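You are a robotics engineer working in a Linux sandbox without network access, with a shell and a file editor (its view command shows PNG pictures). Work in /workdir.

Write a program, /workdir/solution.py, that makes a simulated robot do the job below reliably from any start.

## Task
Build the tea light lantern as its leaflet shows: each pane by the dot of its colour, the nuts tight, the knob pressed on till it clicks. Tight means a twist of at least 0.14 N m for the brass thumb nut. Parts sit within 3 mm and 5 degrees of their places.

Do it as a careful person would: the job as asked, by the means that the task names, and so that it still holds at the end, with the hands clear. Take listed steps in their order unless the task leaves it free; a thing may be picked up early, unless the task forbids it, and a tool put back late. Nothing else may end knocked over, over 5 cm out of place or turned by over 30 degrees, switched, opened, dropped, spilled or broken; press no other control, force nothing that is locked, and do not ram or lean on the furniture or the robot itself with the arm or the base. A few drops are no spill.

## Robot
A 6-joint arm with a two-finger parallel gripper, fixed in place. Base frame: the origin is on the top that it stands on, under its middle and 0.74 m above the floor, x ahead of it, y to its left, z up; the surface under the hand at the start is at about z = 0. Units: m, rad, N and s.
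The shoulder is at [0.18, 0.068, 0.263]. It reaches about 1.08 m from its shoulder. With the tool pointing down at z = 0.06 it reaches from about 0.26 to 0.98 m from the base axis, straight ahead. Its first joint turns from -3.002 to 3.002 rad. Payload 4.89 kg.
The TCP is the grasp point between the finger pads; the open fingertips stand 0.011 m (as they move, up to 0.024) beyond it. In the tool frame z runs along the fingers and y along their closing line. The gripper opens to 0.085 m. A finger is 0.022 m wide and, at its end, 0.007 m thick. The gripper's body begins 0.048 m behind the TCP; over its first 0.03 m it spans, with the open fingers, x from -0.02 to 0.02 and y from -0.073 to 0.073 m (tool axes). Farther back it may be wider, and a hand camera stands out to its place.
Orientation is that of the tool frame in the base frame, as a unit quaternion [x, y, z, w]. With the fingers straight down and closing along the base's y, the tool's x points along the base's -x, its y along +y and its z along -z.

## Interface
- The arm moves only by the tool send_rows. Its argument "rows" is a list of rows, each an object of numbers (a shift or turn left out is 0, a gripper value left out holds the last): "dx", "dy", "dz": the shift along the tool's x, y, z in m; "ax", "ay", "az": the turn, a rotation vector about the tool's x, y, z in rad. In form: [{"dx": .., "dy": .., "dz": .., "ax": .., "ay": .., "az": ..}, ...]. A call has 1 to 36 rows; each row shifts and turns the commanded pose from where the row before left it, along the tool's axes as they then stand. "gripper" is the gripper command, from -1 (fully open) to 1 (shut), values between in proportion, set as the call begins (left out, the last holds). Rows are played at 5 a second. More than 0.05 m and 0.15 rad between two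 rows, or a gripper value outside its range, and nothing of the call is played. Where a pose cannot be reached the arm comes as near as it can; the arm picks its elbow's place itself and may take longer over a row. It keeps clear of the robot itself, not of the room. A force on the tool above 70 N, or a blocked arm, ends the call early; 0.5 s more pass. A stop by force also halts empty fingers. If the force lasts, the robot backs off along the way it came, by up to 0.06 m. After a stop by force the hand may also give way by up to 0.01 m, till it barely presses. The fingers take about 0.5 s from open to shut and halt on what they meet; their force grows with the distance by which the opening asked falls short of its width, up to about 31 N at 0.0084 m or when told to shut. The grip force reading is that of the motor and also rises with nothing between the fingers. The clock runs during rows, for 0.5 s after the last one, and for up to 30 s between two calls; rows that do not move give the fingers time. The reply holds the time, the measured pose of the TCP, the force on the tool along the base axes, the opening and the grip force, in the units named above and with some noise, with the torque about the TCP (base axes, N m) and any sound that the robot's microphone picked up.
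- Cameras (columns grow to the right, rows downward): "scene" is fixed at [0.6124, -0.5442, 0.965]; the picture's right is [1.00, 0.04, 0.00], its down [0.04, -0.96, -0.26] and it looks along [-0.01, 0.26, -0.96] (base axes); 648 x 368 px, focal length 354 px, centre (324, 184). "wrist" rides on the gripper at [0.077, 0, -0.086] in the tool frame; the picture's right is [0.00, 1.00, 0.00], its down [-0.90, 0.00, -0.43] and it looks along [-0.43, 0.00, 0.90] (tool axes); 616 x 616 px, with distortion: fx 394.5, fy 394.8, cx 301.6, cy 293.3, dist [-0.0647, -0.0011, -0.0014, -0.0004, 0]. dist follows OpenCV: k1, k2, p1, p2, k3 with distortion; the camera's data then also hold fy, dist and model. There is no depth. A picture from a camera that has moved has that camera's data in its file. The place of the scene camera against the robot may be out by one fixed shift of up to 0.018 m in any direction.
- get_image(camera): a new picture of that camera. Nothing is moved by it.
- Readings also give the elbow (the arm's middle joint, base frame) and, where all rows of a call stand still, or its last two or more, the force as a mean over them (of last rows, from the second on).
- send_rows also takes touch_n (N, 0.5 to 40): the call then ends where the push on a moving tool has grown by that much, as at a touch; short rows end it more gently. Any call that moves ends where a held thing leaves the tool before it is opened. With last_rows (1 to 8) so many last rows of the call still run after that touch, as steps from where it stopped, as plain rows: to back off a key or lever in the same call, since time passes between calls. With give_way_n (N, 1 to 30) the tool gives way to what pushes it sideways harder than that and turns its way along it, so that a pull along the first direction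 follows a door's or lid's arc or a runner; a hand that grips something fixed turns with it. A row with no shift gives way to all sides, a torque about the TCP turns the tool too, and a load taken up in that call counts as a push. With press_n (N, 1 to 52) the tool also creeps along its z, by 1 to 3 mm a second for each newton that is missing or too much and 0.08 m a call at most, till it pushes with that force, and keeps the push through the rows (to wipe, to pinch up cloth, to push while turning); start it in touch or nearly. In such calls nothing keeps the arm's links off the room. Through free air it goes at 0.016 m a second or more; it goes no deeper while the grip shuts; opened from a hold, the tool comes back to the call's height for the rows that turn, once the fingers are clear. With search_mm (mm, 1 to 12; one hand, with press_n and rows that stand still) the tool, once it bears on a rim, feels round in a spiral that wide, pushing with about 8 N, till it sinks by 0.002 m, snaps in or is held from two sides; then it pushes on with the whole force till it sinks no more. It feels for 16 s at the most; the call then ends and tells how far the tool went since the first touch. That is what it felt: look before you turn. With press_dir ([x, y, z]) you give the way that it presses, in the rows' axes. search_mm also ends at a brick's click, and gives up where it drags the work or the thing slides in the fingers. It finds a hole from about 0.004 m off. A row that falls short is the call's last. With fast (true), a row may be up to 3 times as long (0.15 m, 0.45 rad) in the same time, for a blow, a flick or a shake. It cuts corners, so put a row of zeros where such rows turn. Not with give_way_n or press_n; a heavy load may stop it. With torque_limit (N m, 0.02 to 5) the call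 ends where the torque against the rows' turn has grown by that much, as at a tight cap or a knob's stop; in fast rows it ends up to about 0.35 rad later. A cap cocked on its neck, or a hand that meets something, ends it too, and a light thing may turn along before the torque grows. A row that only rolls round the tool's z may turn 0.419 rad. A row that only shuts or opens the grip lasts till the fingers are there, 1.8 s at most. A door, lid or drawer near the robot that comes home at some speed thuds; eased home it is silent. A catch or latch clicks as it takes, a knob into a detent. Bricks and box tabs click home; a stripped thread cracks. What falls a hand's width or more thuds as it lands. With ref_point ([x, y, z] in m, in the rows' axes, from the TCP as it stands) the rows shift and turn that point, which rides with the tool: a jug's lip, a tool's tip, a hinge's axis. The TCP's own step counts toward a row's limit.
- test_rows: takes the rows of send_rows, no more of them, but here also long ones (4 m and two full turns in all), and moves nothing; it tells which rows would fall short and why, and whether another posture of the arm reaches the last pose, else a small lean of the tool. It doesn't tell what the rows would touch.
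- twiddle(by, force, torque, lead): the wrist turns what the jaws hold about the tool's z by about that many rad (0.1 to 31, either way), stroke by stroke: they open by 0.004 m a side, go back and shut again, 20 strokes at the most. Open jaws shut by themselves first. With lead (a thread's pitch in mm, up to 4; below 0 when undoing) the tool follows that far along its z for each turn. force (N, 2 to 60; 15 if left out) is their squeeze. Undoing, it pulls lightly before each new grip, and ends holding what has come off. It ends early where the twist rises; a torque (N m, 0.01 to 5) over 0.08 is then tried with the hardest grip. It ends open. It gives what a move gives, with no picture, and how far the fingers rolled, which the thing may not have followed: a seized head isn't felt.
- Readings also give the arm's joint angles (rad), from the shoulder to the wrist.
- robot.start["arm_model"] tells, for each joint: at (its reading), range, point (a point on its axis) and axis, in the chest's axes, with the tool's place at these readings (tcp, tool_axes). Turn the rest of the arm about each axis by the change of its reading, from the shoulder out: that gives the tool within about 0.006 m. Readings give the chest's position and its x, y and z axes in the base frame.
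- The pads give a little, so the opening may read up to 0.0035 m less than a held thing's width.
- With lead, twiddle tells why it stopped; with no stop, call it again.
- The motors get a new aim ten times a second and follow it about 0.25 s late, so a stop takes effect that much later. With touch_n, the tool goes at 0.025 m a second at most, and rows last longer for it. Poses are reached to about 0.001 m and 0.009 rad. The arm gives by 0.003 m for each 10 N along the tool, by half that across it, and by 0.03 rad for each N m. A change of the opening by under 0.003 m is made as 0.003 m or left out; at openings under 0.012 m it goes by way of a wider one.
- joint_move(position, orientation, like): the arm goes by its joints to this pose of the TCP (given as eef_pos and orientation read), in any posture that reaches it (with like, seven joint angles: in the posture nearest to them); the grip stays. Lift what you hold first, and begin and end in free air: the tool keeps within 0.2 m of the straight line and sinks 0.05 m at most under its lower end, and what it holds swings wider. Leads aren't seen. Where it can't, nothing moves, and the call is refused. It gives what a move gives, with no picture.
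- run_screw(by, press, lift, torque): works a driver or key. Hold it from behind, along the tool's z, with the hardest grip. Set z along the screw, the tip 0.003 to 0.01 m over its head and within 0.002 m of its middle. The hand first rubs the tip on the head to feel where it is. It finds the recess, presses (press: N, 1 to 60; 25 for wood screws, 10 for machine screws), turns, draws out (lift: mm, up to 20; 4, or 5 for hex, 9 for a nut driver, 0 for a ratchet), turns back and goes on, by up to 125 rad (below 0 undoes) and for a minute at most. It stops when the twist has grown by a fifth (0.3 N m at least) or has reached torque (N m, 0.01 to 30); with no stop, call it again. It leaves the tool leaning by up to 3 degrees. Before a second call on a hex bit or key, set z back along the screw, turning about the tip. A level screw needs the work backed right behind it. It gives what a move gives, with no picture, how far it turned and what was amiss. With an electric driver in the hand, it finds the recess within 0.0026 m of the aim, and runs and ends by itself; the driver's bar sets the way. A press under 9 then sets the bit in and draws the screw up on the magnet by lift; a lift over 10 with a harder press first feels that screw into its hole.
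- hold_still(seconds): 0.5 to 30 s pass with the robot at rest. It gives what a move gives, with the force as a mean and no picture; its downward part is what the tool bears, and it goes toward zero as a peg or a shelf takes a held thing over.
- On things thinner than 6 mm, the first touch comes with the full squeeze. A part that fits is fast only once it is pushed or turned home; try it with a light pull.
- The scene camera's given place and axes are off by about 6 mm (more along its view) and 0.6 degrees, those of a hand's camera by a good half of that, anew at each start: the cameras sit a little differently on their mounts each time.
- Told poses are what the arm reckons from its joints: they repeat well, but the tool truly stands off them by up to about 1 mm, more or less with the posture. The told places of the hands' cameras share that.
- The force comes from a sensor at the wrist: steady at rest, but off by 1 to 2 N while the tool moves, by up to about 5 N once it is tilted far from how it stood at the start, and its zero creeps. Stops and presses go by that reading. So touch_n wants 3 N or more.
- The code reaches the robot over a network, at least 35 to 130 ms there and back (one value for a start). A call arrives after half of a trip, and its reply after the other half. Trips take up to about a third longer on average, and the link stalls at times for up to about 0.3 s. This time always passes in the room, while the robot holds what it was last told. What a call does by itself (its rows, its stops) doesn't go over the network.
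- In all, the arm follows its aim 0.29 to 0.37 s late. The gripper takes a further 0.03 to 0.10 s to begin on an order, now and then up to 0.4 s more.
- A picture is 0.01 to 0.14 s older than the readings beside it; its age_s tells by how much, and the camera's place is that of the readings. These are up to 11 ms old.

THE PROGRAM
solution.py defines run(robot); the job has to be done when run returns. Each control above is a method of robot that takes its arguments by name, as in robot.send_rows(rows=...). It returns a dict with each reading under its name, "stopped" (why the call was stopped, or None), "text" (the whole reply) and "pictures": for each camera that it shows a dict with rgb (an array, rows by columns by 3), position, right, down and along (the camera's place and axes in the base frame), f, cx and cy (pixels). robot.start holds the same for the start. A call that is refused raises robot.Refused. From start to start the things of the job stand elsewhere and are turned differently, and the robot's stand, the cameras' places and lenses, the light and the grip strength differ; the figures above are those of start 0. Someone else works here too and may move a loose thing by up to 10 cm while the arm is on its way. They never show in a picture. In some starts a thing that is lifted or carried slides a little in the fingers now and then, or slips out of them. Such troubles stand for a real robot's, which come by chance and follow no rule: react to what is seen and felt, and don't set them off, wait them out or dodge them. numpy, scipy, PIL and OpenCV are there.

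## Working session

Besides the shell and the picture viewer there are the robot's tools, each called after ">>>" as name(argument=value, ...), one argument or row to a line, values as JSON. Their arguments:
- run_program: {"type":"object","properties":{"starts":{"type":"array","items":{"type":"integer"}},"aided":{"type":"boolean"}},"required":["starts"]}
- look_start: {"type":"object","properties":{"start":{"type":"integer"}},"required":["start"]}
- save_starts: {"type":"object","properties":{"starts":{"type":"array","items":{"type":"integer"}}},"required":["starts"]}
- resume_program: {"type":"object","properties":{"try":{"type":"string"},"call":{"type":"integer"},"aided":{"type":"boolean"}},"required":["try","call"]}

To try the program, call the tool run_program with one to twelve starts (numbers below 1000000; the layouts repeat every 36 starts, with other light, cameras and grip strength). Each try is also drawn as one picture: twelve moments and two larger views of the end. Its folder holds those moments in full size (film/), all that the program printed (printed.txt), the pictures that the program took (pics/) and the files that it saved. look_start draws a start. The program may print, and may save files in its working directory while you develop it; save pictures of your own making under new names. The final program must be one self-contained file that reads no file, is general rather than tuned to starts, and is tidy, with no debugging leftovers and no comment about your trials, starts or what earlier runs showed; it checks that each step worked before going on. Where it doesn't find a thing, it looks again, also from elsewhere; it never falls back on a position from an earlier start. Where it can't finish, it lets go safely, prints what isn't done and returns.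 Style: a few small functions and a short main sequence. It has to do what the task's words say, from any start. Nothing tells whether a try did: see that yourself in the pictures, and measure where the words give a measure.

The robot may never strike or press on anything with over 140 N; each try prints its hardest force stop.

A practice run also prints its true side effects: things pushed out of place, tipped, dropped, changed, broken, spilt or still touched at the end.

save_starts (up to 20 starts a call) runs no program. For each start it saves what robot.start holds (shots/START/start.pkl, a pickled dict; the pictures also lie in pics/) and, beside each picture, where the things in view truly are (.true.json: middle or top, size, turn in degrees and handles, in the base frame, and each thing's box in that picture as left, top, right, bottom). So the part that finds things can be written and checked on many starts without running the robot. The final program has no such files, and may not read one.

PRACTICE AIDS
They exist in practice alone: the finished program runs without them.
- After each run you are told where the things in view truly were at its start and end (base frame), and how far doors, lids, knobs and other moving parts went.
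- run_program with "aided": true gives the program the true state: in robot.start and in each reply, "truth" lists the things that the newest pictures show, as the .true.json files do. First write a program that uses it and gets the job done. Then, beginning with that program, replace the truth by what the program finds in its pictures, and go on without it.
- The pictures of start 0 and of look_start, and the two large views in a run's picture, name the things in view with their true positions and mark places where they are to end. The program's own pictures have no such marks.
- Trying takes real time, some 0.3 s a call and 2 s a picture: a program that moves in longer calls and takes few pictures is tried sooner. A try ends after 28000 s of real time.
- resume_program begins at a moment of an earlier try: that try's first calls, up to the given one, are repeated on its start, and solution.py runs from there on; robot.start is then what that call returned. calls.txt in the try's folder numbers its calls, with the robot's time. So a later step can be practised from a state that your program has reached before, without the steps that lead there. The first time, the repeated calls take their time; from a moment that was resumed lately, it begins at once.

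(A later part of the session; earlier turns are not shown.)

>>> run_program(
  starts=[2,4,5,7,9,13,14,15,17,19,32,33],
  aided=true,
)

```text
start 2: the program ran to its end; ended at 35 s after 24 calls; force stops 0; side effects: none; picture: runs/009_start2/film.png
truly, at the start (base frame, m): slate lantern base middle [0.536, -0.245, 0.056], turned -62.0 degrees; cork coaster middle [0.363, -0.054, 0.007], turned -99.0 degrees; tea light holder middle [0.217, -0.093, 0.007], turned -139.0 degrees; white tea light middle [0.634, -0.097, 0.014], turned -34.0 degrees; grooved post middle [0.427, -0.382, 0.039], turned -165.0 degrees; grooved post middle [0.274, -0.166, 0.039], turned 93.0 degrees; grooved post middle [0.308, -0.097, 0.039], turned 130.0 degrees; grooved post middle [0.538, -0.077, 0.039], turned -16.0 degrees; red pane middle [0.783, -0.397, 0.042], turned -35.0 degrees; yellow pane middle [0.735, -0.465, 0.042], turned -35.0 degrees; green pane middle [0.807, -0.364, 0.042], turned -35.0 degrees; blue pane middle [0.758, -0.433, 0.042], turned -35.0 degrees; top frame middle [0.476, 0.023, 0.017], turned -52.0 degrees; copper vent cowl middle [0.69, -0.172, 0.025], turned -118.0 degrees; brass thumb nut middle [0.683, -0.505, 0.009], turned 154.0 degrees; brass thumb nut middle [0.647, -0.341, 0.009], turned 45.0 degrees
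truly, at the end (base frame, m): slate lantern base middle [0.536, -0.245, 0.056], turned -62.0 degrees; cork coaster middle [0.363, -0.054, 0.007], turned -99.0 degrees; tea light holder middle [0.217, -0.093, 0.007], turned -139.0 degrees; white tea light middle [0.634, -0.097, 0.014], turned -34.0 degrees; grooved post middle [0.427, -0.382, 0.039], turned -165.0 degrees; grooved post middle [0.274, -0.166, 0.039], turned 93.0 degrees; grooved post middle [0.308, -0.097, 0.039], turned 130.0 degrees; grooved post middle [0.538, -0.077, 0.039], turned -16.0 degrees; red pane middle [0.783, -0.397, 0.042], turned -35.0 degrees; yellow pane middle [0.735, -0.465, 0.042], turned -35.0 degrees; green pane middle [0.807, -0.364, 0.042], turned -35.0 degrees; blue pane middle [0.758, -0.433, 0.042], turned -35.0 degrees; top frame middle [0.476, 0.023, 0.017], turned -52.0 degrees; copper vent cowl middle [0.69, -0.172, 0.025], turned -118.0 degrees; brass thumb nut middle [0.683, -0.505, 0.009], turned 154.0 degrees; brass thumb nut middle [0.647, -0.341, 0.009], turned 45.0 degrees
first 2.5 [-0.1  0.   0.1] [ -0.937  -0.396 338.741] [-0.935, -0.394] 1.6
cal 4.8 [-0.3 -0.1 -0.6] [-6.98000e-01 -2.56000e-01  2.88151e+02] [-0.698, -0.257] 3.2
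cal 7.8 [-0.2 -0.  -0.6] [ -0.46    1.268 397.935] [-0.461, 1.267] 5.4
cal 11.1 [-0.8 -0.1 -0.4] [ -0.81    2.427 424.538] [-0.81, 2.428] 7.5
cal 17.9 [-0.2  0.1  0. ] [ -1.03   -1.654 418.857] [-1.031, -1.656] 10.7
cal 20.8 [-0.5  0.7  0. ] [ -0.653  -2.508 407.579] [-0.653, -2.51] 12.4
True
survey 25.1 [-0.6  0.  -0.2] [ -0.941  -0.512 224.213] [-0.941, -0.511] 14.6
True
survey 26.8 [-0.2  0.3 -0.5] [ -1.108  -0.681 344.5  ] [-1.108, -0.681] 15.9
True
survey 28.5 [-0.1  0.9 -1. ] [ -1.392  -0.964 434.381] [-1.393, -0.965] 17.1
True
survey 31.0 [-1.2  1.4 -0.5] [-4.54000e-01 -2.60000e-02  4.45701e+02] [-0.456, -0.028] 18.7
True
survey 32.7 [ 0.   0.6 -0.3] [-4.48000e-01 -2.00000e-02  3.54135e+02] [-0.449, -0.021] 19.9
True
survey 35.2 [-0.5  0.6  0.2] [-4.44000e-01 -1.70000e-02  2.33756e+02] [-0.443, -0.017] 21.3

start 4: the program ran to its end; ended at 33 s after 24 calls; force stops 0; side effects: none; picture: runs/009_start4/film.png
truly, at the start (base frame, m): slate lantern base middle [0.583, -0.227, 0.056], turned -129.0 degrees; cork coaster middle [0.356, -0.161, 0.007], turned 16.0 degrees; tea light holder middle [0.258, -0.02, 0.007], turned -135.0 degrees; white tea light middle [0.618, -0.088, 0.014], turned 51.0 degrees; grooved post middle [0.403, 0.099, 0.039], turned 56.0 degrees; grooved post middle [0.484, -0.159, 0.039], turned -154.0 degrees; grooved post middle [0.323, 0.003, 0.039], turned -176.0 degrees; grooved post middle [0.322, -0.283, 0.039], turned -107.0 degrees; red pane middle [0.717, -0.493, 0.042], turned -50.0 degrees; yellow pane middle [0.653, -0.546, 0.042], turned -50.0 degrees; green pane middle [0.748, -0.467, 0.042], turned -50.0 degrees; blue pane middle [0.684, -0.521, 0.042], turned -50.0 degrees; top frame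 middle [0.465, 0.015, 0.017], turned -44.0 degrees; copper vent cowl middle [0.439, -0.401, 0.025], turned -179.0 degrees; brass thumb nut middle [0.619, -0.407, 0.009], turned 14.0 degrees; brass thumb nut middle [0.557, -0.37, 0.009], turned -24.0 degrees
truly, at the end (base frame, m): slate lantern base middle [0.583, -0.227, 0.056], turned -129.0 degrees; cork coaster middle [0.356, -0.161, 0.007], turned 16.0 degrees; tea light holder middle [0.258, -0.02, 0.007], turned -135.0 degrees; white tea light middle [0.618, -0.088, 0.014], turned 51.0 degrees; grooved post middle [0.403, 0.099, 0.039], turned 56.0 degrees; grooved post middle [0.484, -0.159, 0.039], turned -154.0 degrees; grooved post middle [0.323, 0.003, 0.039], turned -176.0 degrees; grooved post middle [0.322, -0.283, 0.039], turned -107.0 degrees; red pane middle [0.717, -0.493, 0.042], turned -50.0 degrees; yellow pane middle [0.653, -0.546, 0.042], turned -50.0 degrees; green pane middle [0.748, -0.467, 0.042], turned -50.0 degrees; blue pane middle [0.684, -0.521, 0.042], turned -50.0 degrees; top frame middle [0.465, 0.015, 0.017], turned -44.0 degrees; copper vent cowl middle [0.439, -0.401, 0.025], turned -179.0 degrees; brass thumb nut middle [0.619, -0.407, 0.009], turned 14.0 degrees; brass thumb nut middle [0.557, -0.37, 0.009], turned -24.0 degrees
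first 2.8 [-0.5 -0.6  0.3] [ -0.75   -0.371 341.521] [-0.749, -0.372] 2.0
cal 4.7 [-0.   0.1 -0.1] [-6.2000e-01 -2.3400e-01  2.5293e+02] [-0.62, -0.236] 3.6
cal 7.6 [-0.7  0.   0.1] [ -0.394   1.275 364.369] [-0.394, 1.276] 5.6
cal 10.8 [-1.3  0.2 -0.3] [ -0.722   2.457 391.249] [-0.721, 2.457] 7.6
cal 17.2 [-0.9  0.4  0.2] [ -0.927  -1.603 388.59 ] [-0.927, -1.602] 11.2
cal 19.9 [-0.3  0.4  0. ] [ -0.579  -2.492 373.481] [-0.579, -2.492] 12.8
True
survey 24.1 [-1.3  0.  -0.6] [ -0.855  -0.483 194.742] [-0.855, -0.483] 15.3
True
survey 25.8 [-1.1  0.2  0.4] [ -1.027  -0.657 331.986] [-1.026, -0.656] 16.7
True
survey 27.6 [-1.2  0.9 -0.7] [ -1.336  -0.966 434.888] [-1.335, -0.965] 18.0
True
survey 29.9 [-0.6  1.2 -0.2] [-3.85000e-01 -1.50000e-02  4.44982e+02] [-0.384, -0.014] 19.6
True
survey 31.7 [-0.2 -0.2 -0.4] [-3.85000e-01 -1.50000e-02  3.41855e+02] [-0.384, -0.014] 20.8
True
survey 33.4 [-0.5  0.4 -0.6] [-3.80000e-01 -1.00000e-02  2.03515e+02] [-0.38, -0.01] 21.9

start 5: the program ran to its end; ended at 12 s after 24 calls; force stops 0; side effects: none; picture: runs/009_start5/film.png
truly, at the start (base frame, m): slate lantern base middle [0.215, -0.563, 0.056], turned -91.0 degrees; cork coaster middle [0.244, -0.327, 0.007], turned 174.0 degrees; tea light holder middle [0.057, -0.535, 0.007], turned -62.0 degrees; white tea light middle [0.34, -0.481, 0.014], turned 41.0 degrees; grooved post middle [0.203, -0.395, 0.039], turned -130.0 degrees; grooved post middle [0.107, -0.317, 0.039], turned 86.0 degrees; grooved post middle [0.125, -0.411, 0.039], turned 93.0 degrees; grooved post middle [0.249, -0.214, 0.039], turned -54.0 degrees; red pane middle [0.285, -0.843, 0.042], turned -101.0 degrees; yellow pane middle [0.203, -0.828, 0.042],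 turned -101.0 degrees; green pane middle [0.324, -0.851, 0.042], turned -101.0 degrees; blue pane middle [0.242, -0.835, 0.042], turned -101.0 degrees; top frame middle [0.357, -0.341, 0.017], turned -86.0 degrees; copper vent cowl middle [0.371, -0.571, 0.025], turned -104.0 degrees; brass thumb nut middle [-0.008, -0.671, 0.009], turned 141.0 degrees; brass thumb nut middle [0.193, -0.683, 0.009], turned -105.0 degrees
truly, at the end (base frame, m): slate lantern base middle [0.215, -0.563, 0.056], turned -91.0 degrees; cork coaster middle [0.244, -0.327, 0.007], turned 174.0 degrees; tea light holder middle [0.057, -0.535, 0.007], turned -62.0 degrees; white tea light middle [0.34, -0.481, 0.014], turned 41.0 degrees; grooved post middle [0.203, -0.395, 0.039], turned -130.0 degrees; grooved post middle [0.107, -0.317, 0.039], turned 86.0 degrees; grooved post middle [0.125, -0.411, 0.039], turned 93.0 degrees; grooved post middle [0.249, -0.214, 0.039], turned -54.0 degrees; red pane middle [0.285, -0.843, 0.042], turned -101.0 degrees; yellow pane middle [0.203, -0.828, 0.042], turned -101.0 degrees; green pane middle [0.324, -0.851, 0.042], turned -101.0 degrees; blue pane middle [0.242, -0.835, 0.042], turned -101.0 degrees; top frame middle [0.357, -0.341, 0.017], turned -86.0 degrees; copper vent cowl middle [0.371, -0.571, 0.025], turned -104.0 degrees; brass thumb nut middle [-0.008, -0.671, 0.009], turned 141.0 degrees; brass thumb nut middle [0.193, -0.683, 0.009], turned -105.0 degrees
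first 1.1 [0. 0. 0.] [-2.05  -2.034 44.893] [-2.051, -2.033] 1.4
cal 2.1 [0. 0. 0.] [-2.049 -2.033 46.13 ] [-2.049, -2.033] 2.5
cal 3.2 [0. 0. 0.] [-2.05  -2.034 46.103] [-2.049, -2.033] 3.7
cal 4.2 [0. 0. 0.] [-2.05  -2.034 46.103] [-2.049, -2.033] 4.9
cal 5.2 [0. 0. 0.] [-2.05  -2.034 46.103] [-2.049, -2.033] 6.3
cal 6.2 [0. 0. 0.] [-2.05  -2.034 46.103] [-2.049, -2.033] 7.7
False
survey 7.2 [0. 0. 0.] [-2.05  -2.034 45.932] [-2.049, -2.033] 8.7
False
survey 8.2 [0. 0. 0.] [-2.05  -2.034 46.103] [-2.049, -2.033] 9.7
False
survey 9.2 [0. 0. 0.] [-2.05  -2.034 46.103] [-2.049, -2.033] 11.0
False
survey 10.3 [0. 0. 0.] [-2.05  -2.034 46.103] [-2.049, -2.033] 12.5
False
survey 11.3 [0. 0. 0.] [-2.05  -2.034 46.103] [-2.049, -2.033] 14.1
False
survey 12.3 [0. 0. 0.] [-2.05  -2.034 46.103] [-2.049, -2.033] 15.3

start 7: the program ran to its end; ended at 35 s after 24 calls; force stops 0; side effects: none; picture: runs/009_start7/film.png
truly, at the start (base frame, m): slate lantern base middle [0.667, -0.357, 0.056], turned -53.0 degrees; cork coaster middle [0.374, -0.38, 0.007], turned 46.0 degrees; tea light holder middle [0.473, -0.426, 0.007], turned -161.0 degrees; white tea light middle [0.677, -0.151, 0.014], turned 157.0 degrees; grooved post middle [0.552, -0.267, 0.039], turned 173.0 degrees; grooved post middle [0.489, -0.012, 0.039], turned -32.0 degrees; grooved post middle [0.535, -0.184, 0.039], turned -148.0 degrees; grooved post middle [0.402, -0.174, 0.039], turned -140.0 degrees; red pane middle [0.97, -0.463, 0.042], turned -43.0 degrees; yellow pane middle [0.913, -0.524, 0.042], turned -43.0 degrees; green pane middle [0.998, -0.434, 0.042], turned -43.0 degrees; blue pane middle [0.94, -0.495, 0.042], turned -43.0 degrees; top frame middle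 [0.578, -0.091, 0.017], turned -45.0 degrees; copper vent cowl middle [0.761, -0.238, 0.025], turned -45.0 degrees; brass thumb nut middle [0.771, -0.512, 0.009], turned 30.0 degrees; brass thumb nut middle [0.775, -0.443, 0.009], turned -60.0 degrees
truly, at the end (base frame, m): slate lantern base middle [0.667, -0.357, 0.056], turned -53.0 degrees; cork coaster middle [0.374, -0.38, 0.007], turned 46.0 degrees; tea light holder middle [0.473, -0.426, 0.007], turned -161.0 degrees; white tea light middle [0.677, -0.151, 0.014], turned 157.0 degrees; grooved post middle [0.552, -0.267, 0.039], turned 173.0 degrees; grooved post middle [0.489, -0.012, 0.039], turned -32.0 degrees; grooved post middle [0.535, -0.184, 0.039], turned -148.0 degrees; grooved post middle [0.402, -0.174, 0.039], turned -140.0 degrees; red pane middle [0.97, -0.463, 0.042], turned -43.0 degrees; yellow pane middle [0.913, -0.524, 0.042], turned -43.0 degrees; green pane middle [0.998, -0.434, 0.042], turned -43.0 degrees; blue pane middle [0.94, -0.495, 0.042], turned -43.0 degrees; top frame middle [0.578, -0.091, 0.017], turned -45.0 degrees; copper vent cowl middle [0.761, -0.238, 0.025], turned -45.0 degrees; brass thumb nut middle [0.771, -0.512, 0.009], turned 30.0 degrees; brass thumb nut middle [0.775, -0.443, 0.009], turned -60.0 degrees
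first 3.0 [-0.1 -0.5  0.4] [ -0.597  -0.364 344.356] [-0.597, -0.365] 2.3
cal 5.5 [-0.3 -0.3 -0.2] [ -0.706  -0.205 125.228] [-0.705, -0.204] 4.6
cal 8.5 [0.5 0.4 0.3] [ -0.519   1.269 235.404] [-0.518, 1.269] 6.6
cal 11.6 [-0.1  0.3 -0.2] [ -0.778   2.524 259.761] [-0.778, 2.524] 8.8
cal 18.0 [-0.1  0.3 -0.5] [ -0.943  -1.499 259.979] [-0.942, -1.499] 12.0
cal 20.7 [-0.4 -0.   0.1] [ -0.664  -2.458 241.92 ] [-0.665, -2.457] 13.6
True
survey 24.8 [-0.8  0.3 -0.1] [-0.898 -0.401 77.266] [-0.899, -0.401] 16.2
True
survey 26.7 [-0.4  0.8 -0.8] [ -1.074  -0.581 280.049] [-1.073, -0.579] 17.6
True
survey 28.6 [ 0.4  1.  -0.6] [ -1.456  -0.963 431.712] [-1.456, -0.962] 19.0
True
survey 30.8 [ 0.5  0.6 -0.2] [-5.28000e-01 -3.50000e-02  4.44489e+02] [-0.529, -0.035] 20.5
True
survey 32.7 [ 0.6 -0.1 -0.4] [-5.15000e-01 -2.10000e-02  2.89386e+02] [-0.515, -0.021] 21.7
True
survey 34.6 [ 0.  -0.1 -0.1] [-5.0800e-01 -1.3000e-02  8.6034e+01] [-0.508, -0.014] 22.9

start 9: the program ran to its end; ended at 36 s after 24 calls; force stops 0; side effects: none; picture: runs/009_start9/film.png
truly, at the start (base frame, m): slate lantern base middle [0.325, 0.711, 0.056], turned 46.0 degrees; cork coaster middle [0.314, 0.472, 0.007], turned 136.0 degrees; tea light holder middle [0.115, 0.641, 0.007], turned 159.0 degrees; white tea light middle [0.194, 0.605, 0.014], turned -77.0 degrees; grooved post middle [0.228, 0.415, 0.039], turned 67.0 degrees; grooved post middle [0.241, 0.567, 0.039], turned -116.0 degrees; grooved post middle [0.365, 0.597, 0.039], turned -151.0 degrees; grooved post middle [0.1, 0.741, 0.039], turned 66.0 degrees; red pane middle [0.55, 0.846, 0.042], turned 35.0 degrees; yellow pane middle [0.598, 0.777, 0.042], turned 35.0 degrees; green pane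 middle [0.528, 0.879, 0.042], turned 35.0 degrees; blue pane middle [0.575, 0.81, 0.042], turned 35.0 degrees; top frame middle [0.043, 0.55, 0.017], turned 40.0 degrees; copper vent cowl middle [0.19, 0.791, 0.025], turned 43.0 degrees; brass thumb nut middle [0.5, 0.696, 0.009], turned 26.0 degrees; brass thumb nut middle [0.473, 0.763, 0.009], turned 143.0 degrees
truly, at the end (base frame, m): slate lantern base middle [0.325, 0.711, 0.056], turned 46.0 degrees; cork coaster middle [0.314, 0.472, 0.007], turned 136.0 degrees; tea light holder middle [0.115, 0.641, 0.007], turned 159.0 degrees; white tea light middle [0.194, 0.605, 0.014], turned -77.0 degrees; grooved post middle [0.228, 0.415, 0.039], turned 67.0 degrees; grooved post middle [0.241, 0.567, 0.039], turned -116.0 degrees; grooved post middle [0.365, 0.597, 0.039], turned -151.0 degrees; red pane middle [0.55, 0.846, 0.042], turned 35.0 degrees; yellow pane middle [0.598, 0.777, 0.042], turned 35.0 degrees; green pane middle [0.528, 0.879, 0.042], turned 35.0 degrees; blue pane middle [0.575, 0.81, 0.042], turned 35.0 degrees; top frame middle [0.043, 0.55, 0.017], turned 40.0 degrees; copper vent cowl middle [0.19, 0.791, 0.025], turned 43.0 degrees; brass thumb nut middle [0.5, 0.696, 0.009], turned 26.0 degrees; brass thumb nut middle [0.473, 0.763, 0.009], turned 143.0 degrees; brass thumb nut middle [0.397, 0.799, 0.009], turned 73.0 degrees
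first 4.8 [0.6 0.  0.4] [ 1.05600e+00 -1.70000e-01  3.14223e+02] [1.056, -0.169] 2.5
cal 7.5 [ 0.1 -0.  -0.6] [ 1.043 -0.094 71.971] [1.044, -0.094] 4.1
cal 10.6 [0.4 0.  0.8] [  1.23    1.391 164.891] [1.23, 1.391] 6.2
cal 13.9 [ 0.4 -0.1  0.6] [  0.997   2.66  206.316] [0.997, 2.662] 8.2
cal 20.4 [-0.3 -0.1  0.4] [  0.838  -1.34  223.888] [0.838, -1.342] 11.3
cal 23.2 [ 0.2 -0.1 -0.1] [  1.1    -2.329 181.536] [1.1, -2.33] 13.0
True
survey 27.5 [-0.3 -0.9  0.2] [ 0.858 -0.28  42.814] [0.859, -0.279] 15.3
True
survey 29.8 [-0.   0.4  0.4] [  0.732  -0.407 262.779] [0.731, -0.407] 16.7
True
survey 32.3 [-1.4  0.5  0.2] [ 4.30000e-01 -7.09000e-01  4.36181e+02] [0.431, -0.709] 18.1
False
survey 33.6 [0. 0. 0.] [  0.546  -0.593 440.755] [0.546, -0.593] 19.3
False
survey 34.7 [0. 0. 0.] [  0.544  -0.595 440.875] [0.545, -0.595] 20.3
False
survey 35.8 [0. 0. 0.] [  0.544  -0.595 440.875] [0.545, -0.595] 21.3

start 13: the program ran to its end; ended at 35 s after 24 calls; force stops 0; side effects: none; picture: runs/009_start13/film.png
truly, at the start (base frame, m): slate lantern base middle [0.548, -0.402, 0.056], turned 41.0 degrees; cork coaster middle [0.366, -0.348, 0.007], turned 33.0 degrees; tea light holder middle [0.373, -0.001, 0.007], turned -127.0 degrees; white tea light middle [0.702, -0.159, 0.014], turned 123.0 degrees; grooved post middle [0.604, -0.226, 0.039], turned -44.0 degrees; grooved post middle [0.329, -0.192, 0.039], turned 26.0 degrees; grooved post middle [0.495, -0.306, 0.039], turned -145.0 degrees; grooved post middle [0.381, -0.128, 0.039], turned 52.0 degrees; red pane middle [0.831, -0.461, 0.042], turned -43.0 degrees; yellow pane middle [0.774, -0.522, 0.042], turned -43.0 degrees; green pane middle [0.858, -0.432, 0.042],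 turned -43.0 degrees; blue pane middle [0.801, -0.493, 0.042], turned -43.0 degrees; top frame middle [0.511, -0.021, 0.017], turned -41.0 degrees; copper vent cowl middle [0.463, -0.162, 0.025], turned 21.0 degrees; brass thumb nut middle [0.639, -0.466, 0.009], turned -16.0 degrees; brass thumb nut middle [0.638, -0.343, 0.009], turned -33.0 degrees
truly, at the end (base frame, m): slate lantern base middle [0.548, -0.402, 0.056], turned 41.0 degrees; cork coaster middle [0.366, -0.348, 0.007], turned 33.0 degrees; tea light holder middle [0.373, -0.001, 0.007], turned -127.0 degrees; white tea light middle [0.702, -0.159, 0.014], turned 123.0 degrees; grooved post middle [0.604, -0.226, 0.039], turned -44.0 degrees; grooved post middle [0.329, -0.192, 0.039], turned 26.0 degrees; grooved post middle [0.495, -0.306, 0.039], turned -145.0 degrees; grooved post middle [0.381, -0.128, 0.039], turned 52.0 degrees; red pane middle [0.831, -0.461, 0.042], turned -43.0 degrees; yellow pane middle [0.774, -0.522, 0.042], turned -43.0 degrees; green pane middle [0.858, -0.432, 0.042], turned -43.0 degrees; blue pane middle [0.801, -0.493, 0.042], turned -43.0 degrees; top frame middle [0.511, -0.021, 0.017], turned -41.0 degrees; copper vent cowl middle [0.463, -0.162, 0.025], turned 21.0 degrees; brass thumb nut middle [0.639, -0.466, 0.009], turned -16.0 degrees; brass thumb nut middle [0.638, -0.343, 0.009], turned -33.0 degrees
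first 3.3 [-0.1 -0.   0.5] [ -0.957  -0.394 337.25 ] [-0.956, -0.393] 2.3
cal 5.5 [-0.1  0.7  0.5] [ -0.878  -0.235 194.342] [-0.878, -0.236] 4.4
cal 8.5 [-0.1  0.7  0.3] [ -0.677   1.254 307.947] [-0.677, 1.255] 6.3
cal 11.7 [0.  1.1 0.5] [ -0.967   2.476 330.638] [-0.967, 2.475] 8.6
cal 18.0 [0.6 1.  0.4] [ -1.151  -1.568 326.373] [-1.152, -1.567] 11.8
cal 20.8 [0.1 1.1 0.1] [ -0.838  -2.496 314.428] [-0.838, -2.496] 13.4
True
survey 25.1 [-0.1  0.4 -0.4] [ -1.089  -0.452 138.852] [-1.089, -0.454] 15.8
True
survey 26.8 [0.  0.8 0.3] [ -1.263  -0.628 302.846] [-1.264, -0.627] 17.3
True
survey 28.6 [ 0.3  1.5 -0.6] [ -1.598  -0.963 427.184] [-1.599, -0.963] 18.6
True
survey 31.0 [-0.8  1.6 -0.3] [-6.94000e-01 -5.90000e-02  4.44269e+02] [-0.693, -0.058] 20.1
True
survey 32.8 [-0.1  0.5 -0.5] [-6.7200e-01 -3.8000e-02  3.1819e+02] [-0.672, -0.037] 21.4
True
survey 34.5 [ 0.3  0.9 -0.4] [-6.60000e-01 -2.50000e-02  1.51402e+02] [-0.66, -0.024] 22.8

start 14: the program ran to its end; ended at 34 s after 24 calls; force stops 0; side effects: none; picture: runs/009_start14/film.png
truly, at the start (base frame, m): slate lantern base middle [0.203, -0.642, 0.056], turned -98.0 degrees; cork coaster middle [0.025, -0.41, 0.007], turned 113.0 degrees; tea light holder middle [0.016, -0.705, 0.007], turned 61.0 degrees; white tea light middle [0.33, -0.534, 0.014], turned -92.0 degrees; grooved post middle [0.265, -0.327, 0.039], turned -76.0 degrees; grooved post middle [0.198, -0.312, 0.039], turned -83.0 degrees; grooved post middle [0.065, -0.581, 0.039], turned 151.0 degrees; grooved post middle [0.002, -0.562, 0.039], turned 158.0 degrees; red pane middle [0.107, -0.894, 0.042], turned -84.0 degrees; yellow pane middle [0.024, -0.903, 0.042], turned -84.0 degrees; green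 pane middle [0.147, -0.889, 0.042], turned -84.0 degrees; blue pane middle [0.064, -0.898, 0.042], turned -84.0 degrees; top frame middle [0.346, -0.427, 0.017], turned -85.0 degrees; copper vent cowl middle [0.364, -0.638, 0.025], turned -108.0 degrees; brass thumb nut middle [0.09, -0.792, 0.009], turned 140.0 degrees; brass thumb nut middle [0.201, -0.778, 0.009], turned -99.0 degrees
truly, at the end (base frame, m): slate lantern base middle [0.203, -0.642, 0.056], turned -98.0 degrees; cork coaster middle [0.025, -0.41, 0.007], turned 113.0 degrees; tea light holder middle [0.016, -0.705, 0.007], turned 61.0 degrees; white tea light middle [0.33, -0.534, 0.014], turned -92.0 degrees; grooved post middle [0.265, -0.327, 0.039], turned -76.0 degrees; grooved post middle [0.198, -0.312, 0.039], turned -83.0 degrees; grooved post middle [0.065, -0.581, 0.039], turned 151.0 degrees; grooved post middle [0.002, -0.562, 0.039], turned 158.0 degrees; red pane middle [0.107, -0.894, 0.042], turned -84.0 degrees; yellow pane middle [0.024, -0.903, 0.042], turned -84.0 degrees; green pane middle [0.147, -0.889, 0.042], turned -84.0 degrees; blue pane middle [0.064, -0.898, 0.042], turned -84.0 degrees; top frame middle [0.346, -0.427, 0.017], turned -85.0 degrees; copper vent cowl middle [0.364, -0.638, 0.025], turned -108.0 degrees; brass thumb nut middle [0.09, -0.792, 0.009], turned 140.0 degrees; brass thumb nut middle [0.201, -0.778, 0.009], turned -99.0 degrees
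first 3.3 [0.  0.3 0.3] [ -1.726  -0.412 311.908] [-1.728, -0.414] 2.4
cal 5.5 [ 0.6 -0.1  0.2] [ -1.532  -0.261 169.266] [-1.532, -0.26] 4.7
cal 8.6 [ 0.1 -0.3  0.6] [ -1.343   1.226 287.007] [-1.342, 1.225] 6.5
cal 11.9 [ 0.2 -0.   0.2] [ -1.618   2.459 302.224] [-1.62, 2.459] 8.8
cal 18.3 [-0.   0.7  0.2] [ -1.795  -1.577 297.577] [-1.796, -1.578] 12.0
cal 21.2 [0.4 0.5 0.1] [ -1.499  -2.521 290.835] [-1.499, -2.52] 13.6
True
survey 25.4 [-0.3  0.8  0.2] [ -1.735  -0.47  112.828] [-1.735, -0.471] 16.3
True
survey 27.4 [ 0.2  1.3 -0.2] [ -1.9    -0.637 276.215] [-1.901, -0.637] 17.7
False
survey 28.8 [0. 0. 0.] [ -2.005  -0.743 336.073] [-2.005, -0.744] 18.8
False
survey 29.8 [0. 0. 0.] [ -1.983  -0.721 345.67 ] [-1.984, -0.721] 19.8
True
survey 32.4 [ 0.6 -1.  -1.2] [-1.34300e+00 -7.30000e-02  3.00358e+02] [-1.344, -0.072] 21.4
True
survey 34.2 [-1.  -1.6 -1.2] [-1.32300e+00 -5.00000e-02  1.31768e+02] [-1.323, -0.052] 22.8

start 15: the program ran to its end; ended at 38 s after 24 calls; force stops 0; side effects: none; picture: runs/009_start15/film.png
truly, at the start (base frame, m): slate lantern base middle [0.771, -0.32, 0.056], turned 39.0 degrees; cork coaster middle [0.596, -0.46, 0.007], turned -16.0 degrees; tea light holder middle [0.602, -0.273, 0.007], turned -83.0 degrees; white tea light middle [0.637, -0.176, 0.014], turned 35.0 degrees; grooved post middle [0.398, -0.276, 0.039], turned 44.0 degrees; grooved post middle [0.397, -0.095, 0.039], turned -91.0 degrees; grooved post middle [0.564, -0.131, 0.039], turned 130.0 degrees; grooved post middle [0.45, -0.284, 0.039], turned 157.0 degrees; red pane middle [0.987, -0.41, 0.042], turned -54.0 degrees; yellow pane middle [0.919, -0.459, 0.042], turned -54.0 degrees; green pane middle [1.019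, -0.387, 0.042], turned -54.0 degrees; blue pane middle [0.951, -0.436, 0.042], turned -54.0 degrees; top frame middle [0.602, -0.026, 0.017], turned -42.0 degrees; copper vent cowl middle [0.528, -0.378, 0.025], turned -156.0 degrees; brass thumb nut middle [0.674, -0.496, 0.009], turned -143.0 degrees; brass thumb nut middle [0.754, -0.501, 0.009], turned 103.0 degrees
truly, at the end (base frame, m): slate lantern base middle [0.771, -0.32, 0.056], turned 39.0 degrees; cork coaster middle [0.596, -0.46, 0.007], turned -16.0 degrees; tea light holder middle [0.602, -0.273, 0.007], turned -83.0 degrees; white tea light middle [0.637, -0.176, 0.014], turned 35.0 degrees; grooved post middle [0.398, -0.276, 0.039], turned 44.0 degrees; grooved post middle [0.397, -0.095, 0.039], turned -91.0 degrees; grooved post middle [0.564, -0.131, 0.039], turned 130.0 degrees; grooved post middle [0.45, -0.284, 0.039], turned 157.0 degrees; red pane middle [0.987, -0.41, 0.042], turned -54.0 degrees; yellow pane middle [0.919, -0.459, 0.042], turned -54.0 degrees; green pane middle [1.019, -0.387, 0.042], turned -54.0 degrees; blue pane middle [0.951, -0.436, 0.042], turned -54.0 degrees; top frame middle [0.602, -0.026, 0.017], turned -42.0 degrees; copper vent cowl middle [0.528, -0.378, 0.025], turned -156.0 degrees; brass thumb nut middle [0.674, -0.496, 0.009], turned -143.0 degrees; brass thumb nut middle [0.754, -0.501, 0.009], turned 103.0 degrees
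first 4.1 [-0.6  0.3  0.1] [ -0.889  -0.389 341.01 ] [-0.888, -0.389] 2.4
cal 7.0 [ 0.3  0.4 -0.1] [-0.579 -0.183 51.441] [-0.579, -0.182] 4.3
cal 10.0 [0.2 0.2 1.1] [ -0.413   1.28  159.379] [-0.414, 1.278] 6.3
cal 13.2 [-0.3  0.3  0.2] [ -0.641   2.56  184.479] [-0.641, 2.562] 8.3
cal 19.6 [-0.2  0.8 -0.2] [ -0.791  -1.446 188.466] [-0.791, -1.445] 11.7
cal 22.4 [-0.1  1.2  0.3] [ -0.542  -2.438 166.388] [-0.541, -2.436] 14.0
True
survey 26.7 [0.1 0.8 0.4] [-0.758 -0.365  8.6  ] [-0.757, -0.367] 16.6
True
survey 28.9 [0.3 0.6 0. ] [ -0.931  -0.541 250.263] [-0.932, -0.541] 18.3
True
survey 31.1 [ 0.5  0.9 -0.8] [ -1.354  -0.963 433.722] [-1.356, -0.965] 20.1
True
survey 33.5 [-0.4  1.1 -0.1] [-4.15000e-01 -2.40000e-02  4.44929e+02] [-0.415, -0.024] 21.7
True
survey 35.7 [0.3 0.7 0.3] [-4.05000e-01 -1.50000e-02  2.58761e+02] [-0.407, -0.016] 23.0
True
survey 38.0 [ 0.   0.6 -0.4] [-4.0100e-01 -1.1000e-02  1.6137e+01] [-0.401, -0.012] 24.5

start 17: the program ran to its end; ended at 35 s after 24 calls; force stops 0; side effects: none; picture: runs/009_start17/film.png
truly, at the start (base frame, m): slate lantern base middle [0.553, -0.254, 0.056], turned -45.0 degrees; cork coaster middle [0.274, -0.238, 0.007], turned 94.0 degrees; tea light holder middle [0.459, -0.151, 0.007], turned 108.0 degrees; white tea light middle [0.513, -0.103, 0.014], turned -16.0 degrees; grooved post middle [0.554, -0.064, 0.039], turned -110.0 degrees; grooved post middle [0.358, -0.06, 0.039], turned 105.0 degrees; grooved post middle [0.406, -0.121, 0.039], turned 103.0 degrees; grooved post middle [0.297, -0.092, 0.039], turned 140.0 degrees; red pane middle [0.823, -0.308, 0.042], turned -48.0 degrees; yellow pane middle [0.761, -0.364, 0.042], turned -48.0 degrees; green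 pane middle [0.853, -0.281, 0.042], turned -48.0 degrees; blue pane middle [0.791, -0.337, 0.042], turned -48.0 degrees; top frame middle [0.472, 0.016, 0.017], turned -45.0 degrees; copper vent cowl middle [0.64, -0.116, 0.025], turned -51.0 degrees; brass thumb nut middle [0.646, -0.404, 0.009], turned 94.0 degrees; brass thumb nut middle [0.674, -0.346, 0.009], turned 96.0 degrees
truly, at the end (base frame, m): slate lantern base middle [0.553, -0.254, 0.056], turned -45.0 degrees; cork coaster middle [0.274, -0.238, 0.007], turned 94.0 degrees; tea light holder middle [0.459, -0.151, 0.007], turned 108.0 degrees; white tea light middle [0.513, -0.103, 0.014], turned -16.0 degrees; grooved post middle [0.554, -0.064, 0.039], turned -110.0 degrees; grooved post middle [0.358, -0.06, 0.039], turned 105.0 degrees; grooved post middle [0.406, -0.121, 0.039], turned 103.0 degrees; grooved post middle [0.297, -0.092, 0.039], turned 140.0 degrees; red pane middle [0.823, -0.308, 0.042], turned -48.0 degrees; yellow pane middle [0.761, -0.364, 0.042], turned -48.0 degrees; green pane middle [0.853, -0.281, 0.042], turned -48.0 degrees; blue pane middle [0.791, -0.337, 0.042], turned -48.0 degrees; top frame middle [0.472, 0.016, 0.017], turned -45.0 degrees; copper vent cowl middle [0.64, -0.116, 0.025], turned -51.0 degrees; brass thumb nut middle [0.646, -0.404, 0.009], turned 94.0 degrees; brass thumb nut middle [0.674, -0.346, 0.009], turned 96.0 degrees
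first 4.1 [0.8 0.2 0.2] [ -0.568  -0.348 342.928] [-0.567, -0.347] 2.3
cal 6.1 [-0.2 -0.8 -0.1] [-6.93000e-01 -2.51000e-01  2.68087e+02] [-0.691, -0.248] 4.1
cal 9.1 [ 0.6 -0.2  0.2] [ -0.462   1.271 378.336] [-0.463, 1.271] 6.0
cal 12.2 [ 0.5 -0.5  0.3] [ -0.797   2.446 403.516] [-0.798, 2.447] 8.2
cal 18.6 [ 0.   0.6 -0.1] [ -1.008  -1.625 402.093] [-1.009, -1.627] 11.2
cal 21.4 [-0.1 -0.   0.4] [ -0.651  -2.505 388.595] [-0.651, -2.506] 12.8
True
survey 25.6 [-0.4 -0.4 -0.5] [ -0.927  -0.492 206.095] [-0.929, -0.494] 15.1
True
survey 27.4 [-0.4  0.3 -0.6] [ -1.098  -0.665 336.732] [-1.098, -0.665] 16.3
True
survey 29.1 [ 0.   0.9 -0.1] [ -1.395  -0.961 432.852] [-1.395, -0.962] 17.5
True
survey 31.5 [ 0.1  1.2 -0.1] [-4.55000e-01 -2.10000e-02  4.44635e+02] [-0.456, -0.023] 19.0
True
survey 33.0 [1.1 0.1 0.2] [-4.49000e-01 -1.60000e-02  3.45929e+02] [-0.45, -0.017] 20.1
True
survey 34.8 [ 0.9 -0.1 -0.3] [-4.4500e-01 -1.2000e-02  2.1552e+02] [-0.445, -0.012] 21.4

start 19: the program ran to its end; ended at 36 s after 24 calls; force stops 0; side effects: none; picture: runs/009_start19/film.png
truly, at the start (base frame, m): slate lantern base middle [0.494, -0.333, 0.056], turned 34.0 degrees; cork coaster middle [0.455, -0.139, 0.007], turned 138.0 degrees; tea light holder middle [0.733, -0.333, 0.007], turned -27.0 degrees; white tea light middle [0.496, -0.05, 0.014], turned -52.0 degrees; grooved post middle [0.526, -0.202, 0.039], turned 60.0 degrees; grooved post middle [0.565, 0.018, 0.039], turned -48.0 degrees; grooved post middle [0.369, -0.06, 0.039], turned 119.0 degrees; grooved post middle [0.623, -0.211, 0.039], turned 158.0 degrees; red pane middle [0.796, -0.414, 0.042], turned -43.0 degrees; yellow pane middle [0.739, -0.475, 0.042], turned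 -43.0 degrees; green pane middle [0.823, -0.384, 0.042], turned -43.0 degrees; blue pane middle [0.766, -0.446, 0.042], turned -43.0 degrees; top frame middle [0.484, 0.088, 0.017], turned -37.0 degrees; copper vent cowl middle [0.649, -0.104, 0.025], turned -35.0 degrees; brass thumb nut middle [0.65, -0.409, 0.009], turned -26.0 degrees; brass thumb nut middle [0.656, -0.305, 0.009], turned -28.0 degrees
truly, at the end (base frame, m): slate lantern base middle [0.494, -0.333, 0.056], turned 34.0 degrees; cork coaster middle [0.455, -0.139, 0.007], turned 138.0 degrees; tea light holder middle [0.733, -0.333, 0.007], turned -27.0 degrees; white tea light middle [0.496, -0.05, 0.014], turned -52.0 degrees; grooved post middle [0.526, -0.202, 0.039], turned 60.0 degrees; grooved post middle [0.565, 0.018, 0.039], turned -48.0 degrees; grooved post middle [0.369, -0.06, 0.039], turned 119.0 degrees; grooved post middle [0.623, -0.211, 0.039], turned 158.0 degrees; red pane middle [0.796, -0.414, 0.042], turned -43.0 degrees; yellow pane middle [0.739, -0.475, 0.042], turned -43.0 degrees; green pane middle [0.823, -0.384, 0.042], turned -43.0 degrees; blue pane middle [0.766, -0.446, 0.042], turned -43.0 degrees; top frame middle [0.484, 0.088, 0.017], turned -37.0 degrees; copper vent cowl middle [0.649, -0.104, 0.025], turned -35.0 degrees; brass thumb nut middle [0.65, -0.409, 0.009], turned -26.0 degrees; brass thumb nut middle [0.656, -0.305, 0.009], turned -28.0 degrees
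first 3.9 [ 0.5 -0.   0.6] [ -0.694  -0.368 342.151] [-0.693, -0.368] 2.5
cal 6.1 [-0.1 -0.  -0.2] [-8.71000e-01 -2.68000e-01  2.75189e+02] [-0.871, -0.269] 4.0
cal 9.2 [-0.5 -0.4  0.6] [ -0.642   1.25  388.6  ] [-0.641, 1.251] 5.6
cal 12.5 [-0.8 -0.3  0.1] [ -0.985   2.421 412.413] [-0.984, 2.421] 7.9
cal 19.0 [-1.1  0.3  0. ] [ -1.197  -1.651 407.352] [-1.197, -1.651] 11.0
cal 21.8 [-0.1  0.2  0.1] [ -0.831  -2.522 396.543] [-0.831, -2.522] 12.6
True
survey 26.3 [-0.6  0.7 -0.2] [ -1.108  -0.506 210.608] [-1.108, -0.508] 14.8
True
survey 28.0 [-0.7  1.3 -1. ] [ -1.278  -0.68  336.719] [-1.278, -0.681] 15.9
True
survey 29.7 [-0.6  1.8 -0.9] [ -1.563  -0.964 429.036] [-1.562, -0.963] 17.1
True
survey 32.2 [ 0.   1.3 -0.3] [-6.49000e-01 -5.00000e-02  4.44442e+02] [-0.648, -0.051] 18.7
True
survey 33.9 [ 0.4  0.  -0.2] [-6.33000e-01 -3.40000e-02  3.49601e+02] [-0.632, -0.035] 19.9
True
survey 35.5 [ 0.6 -0.6 -0.3] [-6.23000e-01 -2.50000e-02  2.23743e+02] [-0.623, -0.024] 21.1

start 32: the program ran to its end; ended at 36 s after 24 calls; force stops 0; side effects: none; picture: runs/009_start32/film.png
truly, at the start (base frame, m): slate lantern base middle [0.596, -0.317, 0.056], turned -51.0 degrees; cork coaster middle [0.464, -0.448, 0.007], turned -91.0 degrees; tea light holder middle [0.427, -0.106, 0.007], turned -126.0 degrees; white tea light middle [0.506, -0.213, 0.014], turned 88.0 degrees; grooved post middle [0.45, -0.295, 0.039], turned 79.0 degrees; grooved post middle [0.292, -0.028, 0.039], turned -172.0 degrees; grooved post middle [0.306, -0.309, 0.039], turned -2.0 degrees; grooved post middle [0.38, -0.153, 0.039], turned 171.0 degrees; red pane middle [0.814, -0.472, 0.042], turned -42.0 degrees; yellow pane middle [0.759, -0.534, 0.042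], turned -42.0 degrees; green pane middle [0.841, -0.442, 0.042], turned -42.0 degrees; blue pane middle [0.785, -0.504, 0.042], turned -42.0 degrees; top frame middle [0.508, -0.02, 0.017], turned -45.0 degrees; copper vent cowl middle [0.71, -0.214, 0.025], turned -70.0 degrees; brass thumb nut middle [0.615, -0.523, 0.009], turned -76.0 degrees; brass thumb nut middle [0.564, -0.464, 0.009], turned 19.0 degrees
truly, at the end (base frame, m): slate lantern base middle [0.596, -0.317, 0.056], turned -51.0 degrees; cork coaster middle [0.464, -0.448, 0.007], turned -91.0 degrees; tea light holder middle [0.427, -0.106, 0.007], turned -126.0 degrees; white tea light middle [0.506, -0.213, 0.014], turned 88.0 degrees; grooved post middle [0.45, -0.295, 0.039], turned 79.0 degrees; grooved post middle [0.292, -0.028, 0.039], turned -172.0 degrees; grooved post middle [0.306, -0.309, 0.039], turned -2.0 degrees; grooved post middle [0.38, -0.153, 0.039], turned 171.0 degrees; red pane middle [0.814, -0.472, 0.042], turned -42.0 degrees; yellow pane middle [0.759, -0.534, 0.042], turned -42.0 degrees; green pane middle [0.841, -0.442, 0.042], turned -42.0 degrees; blue pane middle [0.785, -0.504, 0.042], turned -42.0 degrees; top frame middle [0.508, -0.02, 0.017], turned -45.0 degrees; copper vent cowl middle [0.71, -0.214, 0.025], turned -70.0 degrees; brass thumb nut middle [0.615, -0.523, 0.009], turned -76.0 degrees; brass thumb nut middle [0.564, -0.464, 0.009], turned 19.0 degrees
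first 2.6 [-0.5 -0.2 -0.1] [ -0.764  -0.372 342.561] [-0.764, -0.372] 1.9
cal 4.9 [-0.1 -0.2 -0.5] [ -0.729  -0.234 203.207] [-0.728, -0.234] 3.6
cal 7.9 [ 0.1 -0.   0. ] [ -0.521   1.264 314.248] [-0.522, 1.265] 5.7
cal 11.4 [ 0.1 -0.   0.1] [ -0.816   2.484 338.565] [-0.815, 2.484] 7.9
cal 18.0 [ 0.1  0.8 -0.3] [ -1.004  -1.562 337.227] [-1.004, -1.56] 11.4
cal 20.9 [-0.2 -0.2 -0.2] [ -0.689  -2.486 321.942] [-0.689, -2.485] 13.6
True
survey 25.1 [-0.4  0.1 -0.7] [ -0.943  -0.456 148.926] [-0.942, -0.457] 16.2
True
survey 27.0 [-0.4  0.9 -0.6] [ -1.118  -0.633 311.342] [-1.119, -0.634] 17.9
True
survey 28.9 [ 0.3 -0.  -0.6] [ -1.456  -0.971 431.219] [-1.456, -0.97] 19.3
True
survey 31.4 [-0.2  0.8  0.2] [-5.28000e-01 -4.40000e-02  4.45377e+02] [-0.529, -0.044] 21.3
True
survey 33.3 [ 0.4 -0.3  0.4] [-5.16000e-01 -3.10000e-02  3.21844e+02] [-0.515, -0.03] 22.6
True
survey 35.4 [ 0.  -0.2 -0.4] [-5.08000e-01 -2.30000e-02  1.59621e+02] [-0.508, -0.023] 24.3

start 33: the program ran to its end; ended at 39 s after 24 calls; force stops 0; side effects: none; picture: runs/009_start33/film.png
truly, at the start (base frame, m): slate lantern base middle [0.626, -0.487, 0.056], turned -30.0 degrees; cork coaster middle [0.396, -0.372, 0.007], turned 62.0 degrees; tea light holder middle [0.636, -0.295, 0.007], turned -31.0 degrees; white tea light middle [0.717, -0.186, 0.014], turned 62.0 degrees; grooved post middle [0.666, -0.36, 0.039], turned -29.0 degrees; grooved post middle [0.544, -0.051, 0.039], turned -54.0 degrees; grooved post middle [0.495, -0.103, 0.039], turned -7.0 degrees; grooved post middle [0.497, -0.305, 0.039], turned -72.0 degrees; red pane middle [1.001, -0.473, 0.042], turned -42.0 degrees; yellow pane middle [0.945, -0.536, 0.042], turned -42.0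 degrees; green pane middle [1.028, -0.444, 0.042], turned -42.0 degrees; blue pane middle [0.972, -0.506, 0.042], turned -42.0 degrees; top frame middle [0.648, -0.098, 0.017], turned -43.0 degrees; copper vent cowl middle [0.803, -0.223, 0.025], turned -48.0 degrees; brass thumb nut middle [0.761, -0.605, 0.009], turned -27.0 degrees; brass thumb nut middle [0.819, -0.328, 0.009], turned -60.0 degrees
truly, at the end (base frame, m): slate lantern base middle [0.626, -0.487, 0.056], turned -30.0 degrees; cork coaster middle [0.396, -0.372, 0.007], turned 62.0 degrees; tea light holder middle [0.636, -0.295, 0.007], turned -31.0 degrees; white tea light middle [0.717, -0.186, 0.014], turned 62.0 degrees; grooved post middle [0.666, -0.36, 0.039], turned -29.0 degrees; grooved post middle [0.497, -0.305, 0.039], turned -72.0 degrees; red pane middle [1.001, -0.473, 0.042], turned -42.0 degrees; yellow pane middle [0.945, -0.536, 0.042], turned -42.0 degrees; green pane middle [1.028, -0.444, 0.042], turned -42.0 degrees; blue pane middle [0.972, -0.506, 0.042], turned -42.0 degrees; top frame middle [0.648, -0.098, 0.017], turned -43.0 degrees; copper vent cowl middle [0.803, -0.223, 0.025], turned -48.0 degrees; brass thumb nut middle [0.761, -0.605, 0.009], turned -27.0 degrees; brass thumb nut middle [0.819, -0.328, 0.009], turned -60.0 degrees; brass thumb nut middle [0.843, -0.446, 0.009], turned 98.0 degrees; brass thumb nut middle [0.875, -0.396, 0.009], turned -75.0 degrees
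first 3.3 [-0.2 -0.5  0.4] [ -0.925  -0.388 338.521] [-0.925, -0.389] 2.2
cal 6.4 [ 0.  -0.2 -0.7] [-0.875 -0.211 84.017] [-0.874, -0.209] 4.2
cal 9.5 [ 0.4  0.2 -0.5] [ -0.699   1.264 194.942] [-0.7, 1.264] 6.3
cal 12.8 [-0.1 -0.1 -0.3] [ -0.941   2.532 215.487] [-0.941, 2.532] 8.3
cal 19.3 [-0.1  0.3 -0.5] [ -1.098  -1.479 217.722] [-1.098, -1.48] 11.8
cal 22.3 [-0.1  0.9 -0.8] [ -0.836  -2.464 201.756] [-0.836, -2.463] 14.0
True
survey 26.6 [-0.9  0.6 -0.7] [-1.057 -0.393 37.88 ] [-1.058, -0.393] 16.6
True
survey 28.9 [-0.9  1.4 -0.7] [ -1.233  -0.569 259.441] [-1.234, -0.569] 18.3
True
survey 31.3 [-0.5  1.5 -0.8] [ -1.63   -0.965 426.774] [-1.63, -0.965] 20.2
True
survey 33.9 [-0.1  1.3 -0.2] [-7.29000e-01 -6.50000e-02  4.44348e+02] [-0.73, -0.066] 22.2
True
survey 36.2 [ 0.3  0.4 -0.3] [-6.99000e-01 -3.50000e-02  2.72603e+02] [-0.7, -0.035] 23.6
True
survey 38.5 [ 0.2  0.3 -0.6] [-6.8700e-01 -2.3000e-02  4.9228e+01] [-0.688, -0.023] 25.4
```

```bash
cd /workdir; ls -d runs/*; ls -l --time-style=full-iso runs/*/printed.txt | tail -12 | cut -c30-
```

```text
runs/002_start1
runs/004_start0
runs/005_start0
runs/006_start0
runs/007_start0
runs/008_start0
runs/009_start13
runs/009_start14
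runs/009_start15
runs/009_start17
runs/009_start19
runs/009_start2
runs/009_start32
runs/009_start33
runs/009_start4
runs/009_start5
runs/009_start7
runs/009_start9
8 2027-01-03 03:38:03.072816689 +0000 runs/009_start13/printed.txt
0 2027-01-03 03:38:03.088816689 +0000 runs/009_start14/printed.txt
4 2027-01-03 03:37:55.584816373 +0000 runs/009_start15/printed.txt
9 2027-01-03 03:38:08.620816923 +0000 runs/009_start17/printed.txt
9 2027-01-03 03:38:09.944816979 +0000 runs/009_start19/printed.txt
7 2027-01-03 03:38:11.340817038 +0000 runs/009_start2/printed.txt
1 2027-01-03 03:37:55.360816364 +0000 runs/009_start32/printed.txt
8 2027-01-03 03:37:56.524816413 +0000 runs/009_start33/printed.txt
3 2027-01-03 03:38:02.112816648 +0000 runs/009_start4/printed.txt
9 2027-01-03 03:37:46.400815986 +0000 runs/009_start5/printed.txt
5 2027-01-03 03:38:03.284816698 +0000 runs/009_start7/printed.txt
7 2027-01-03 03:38:10.728817012 +0000 runs/009_start9/printed.txt
```

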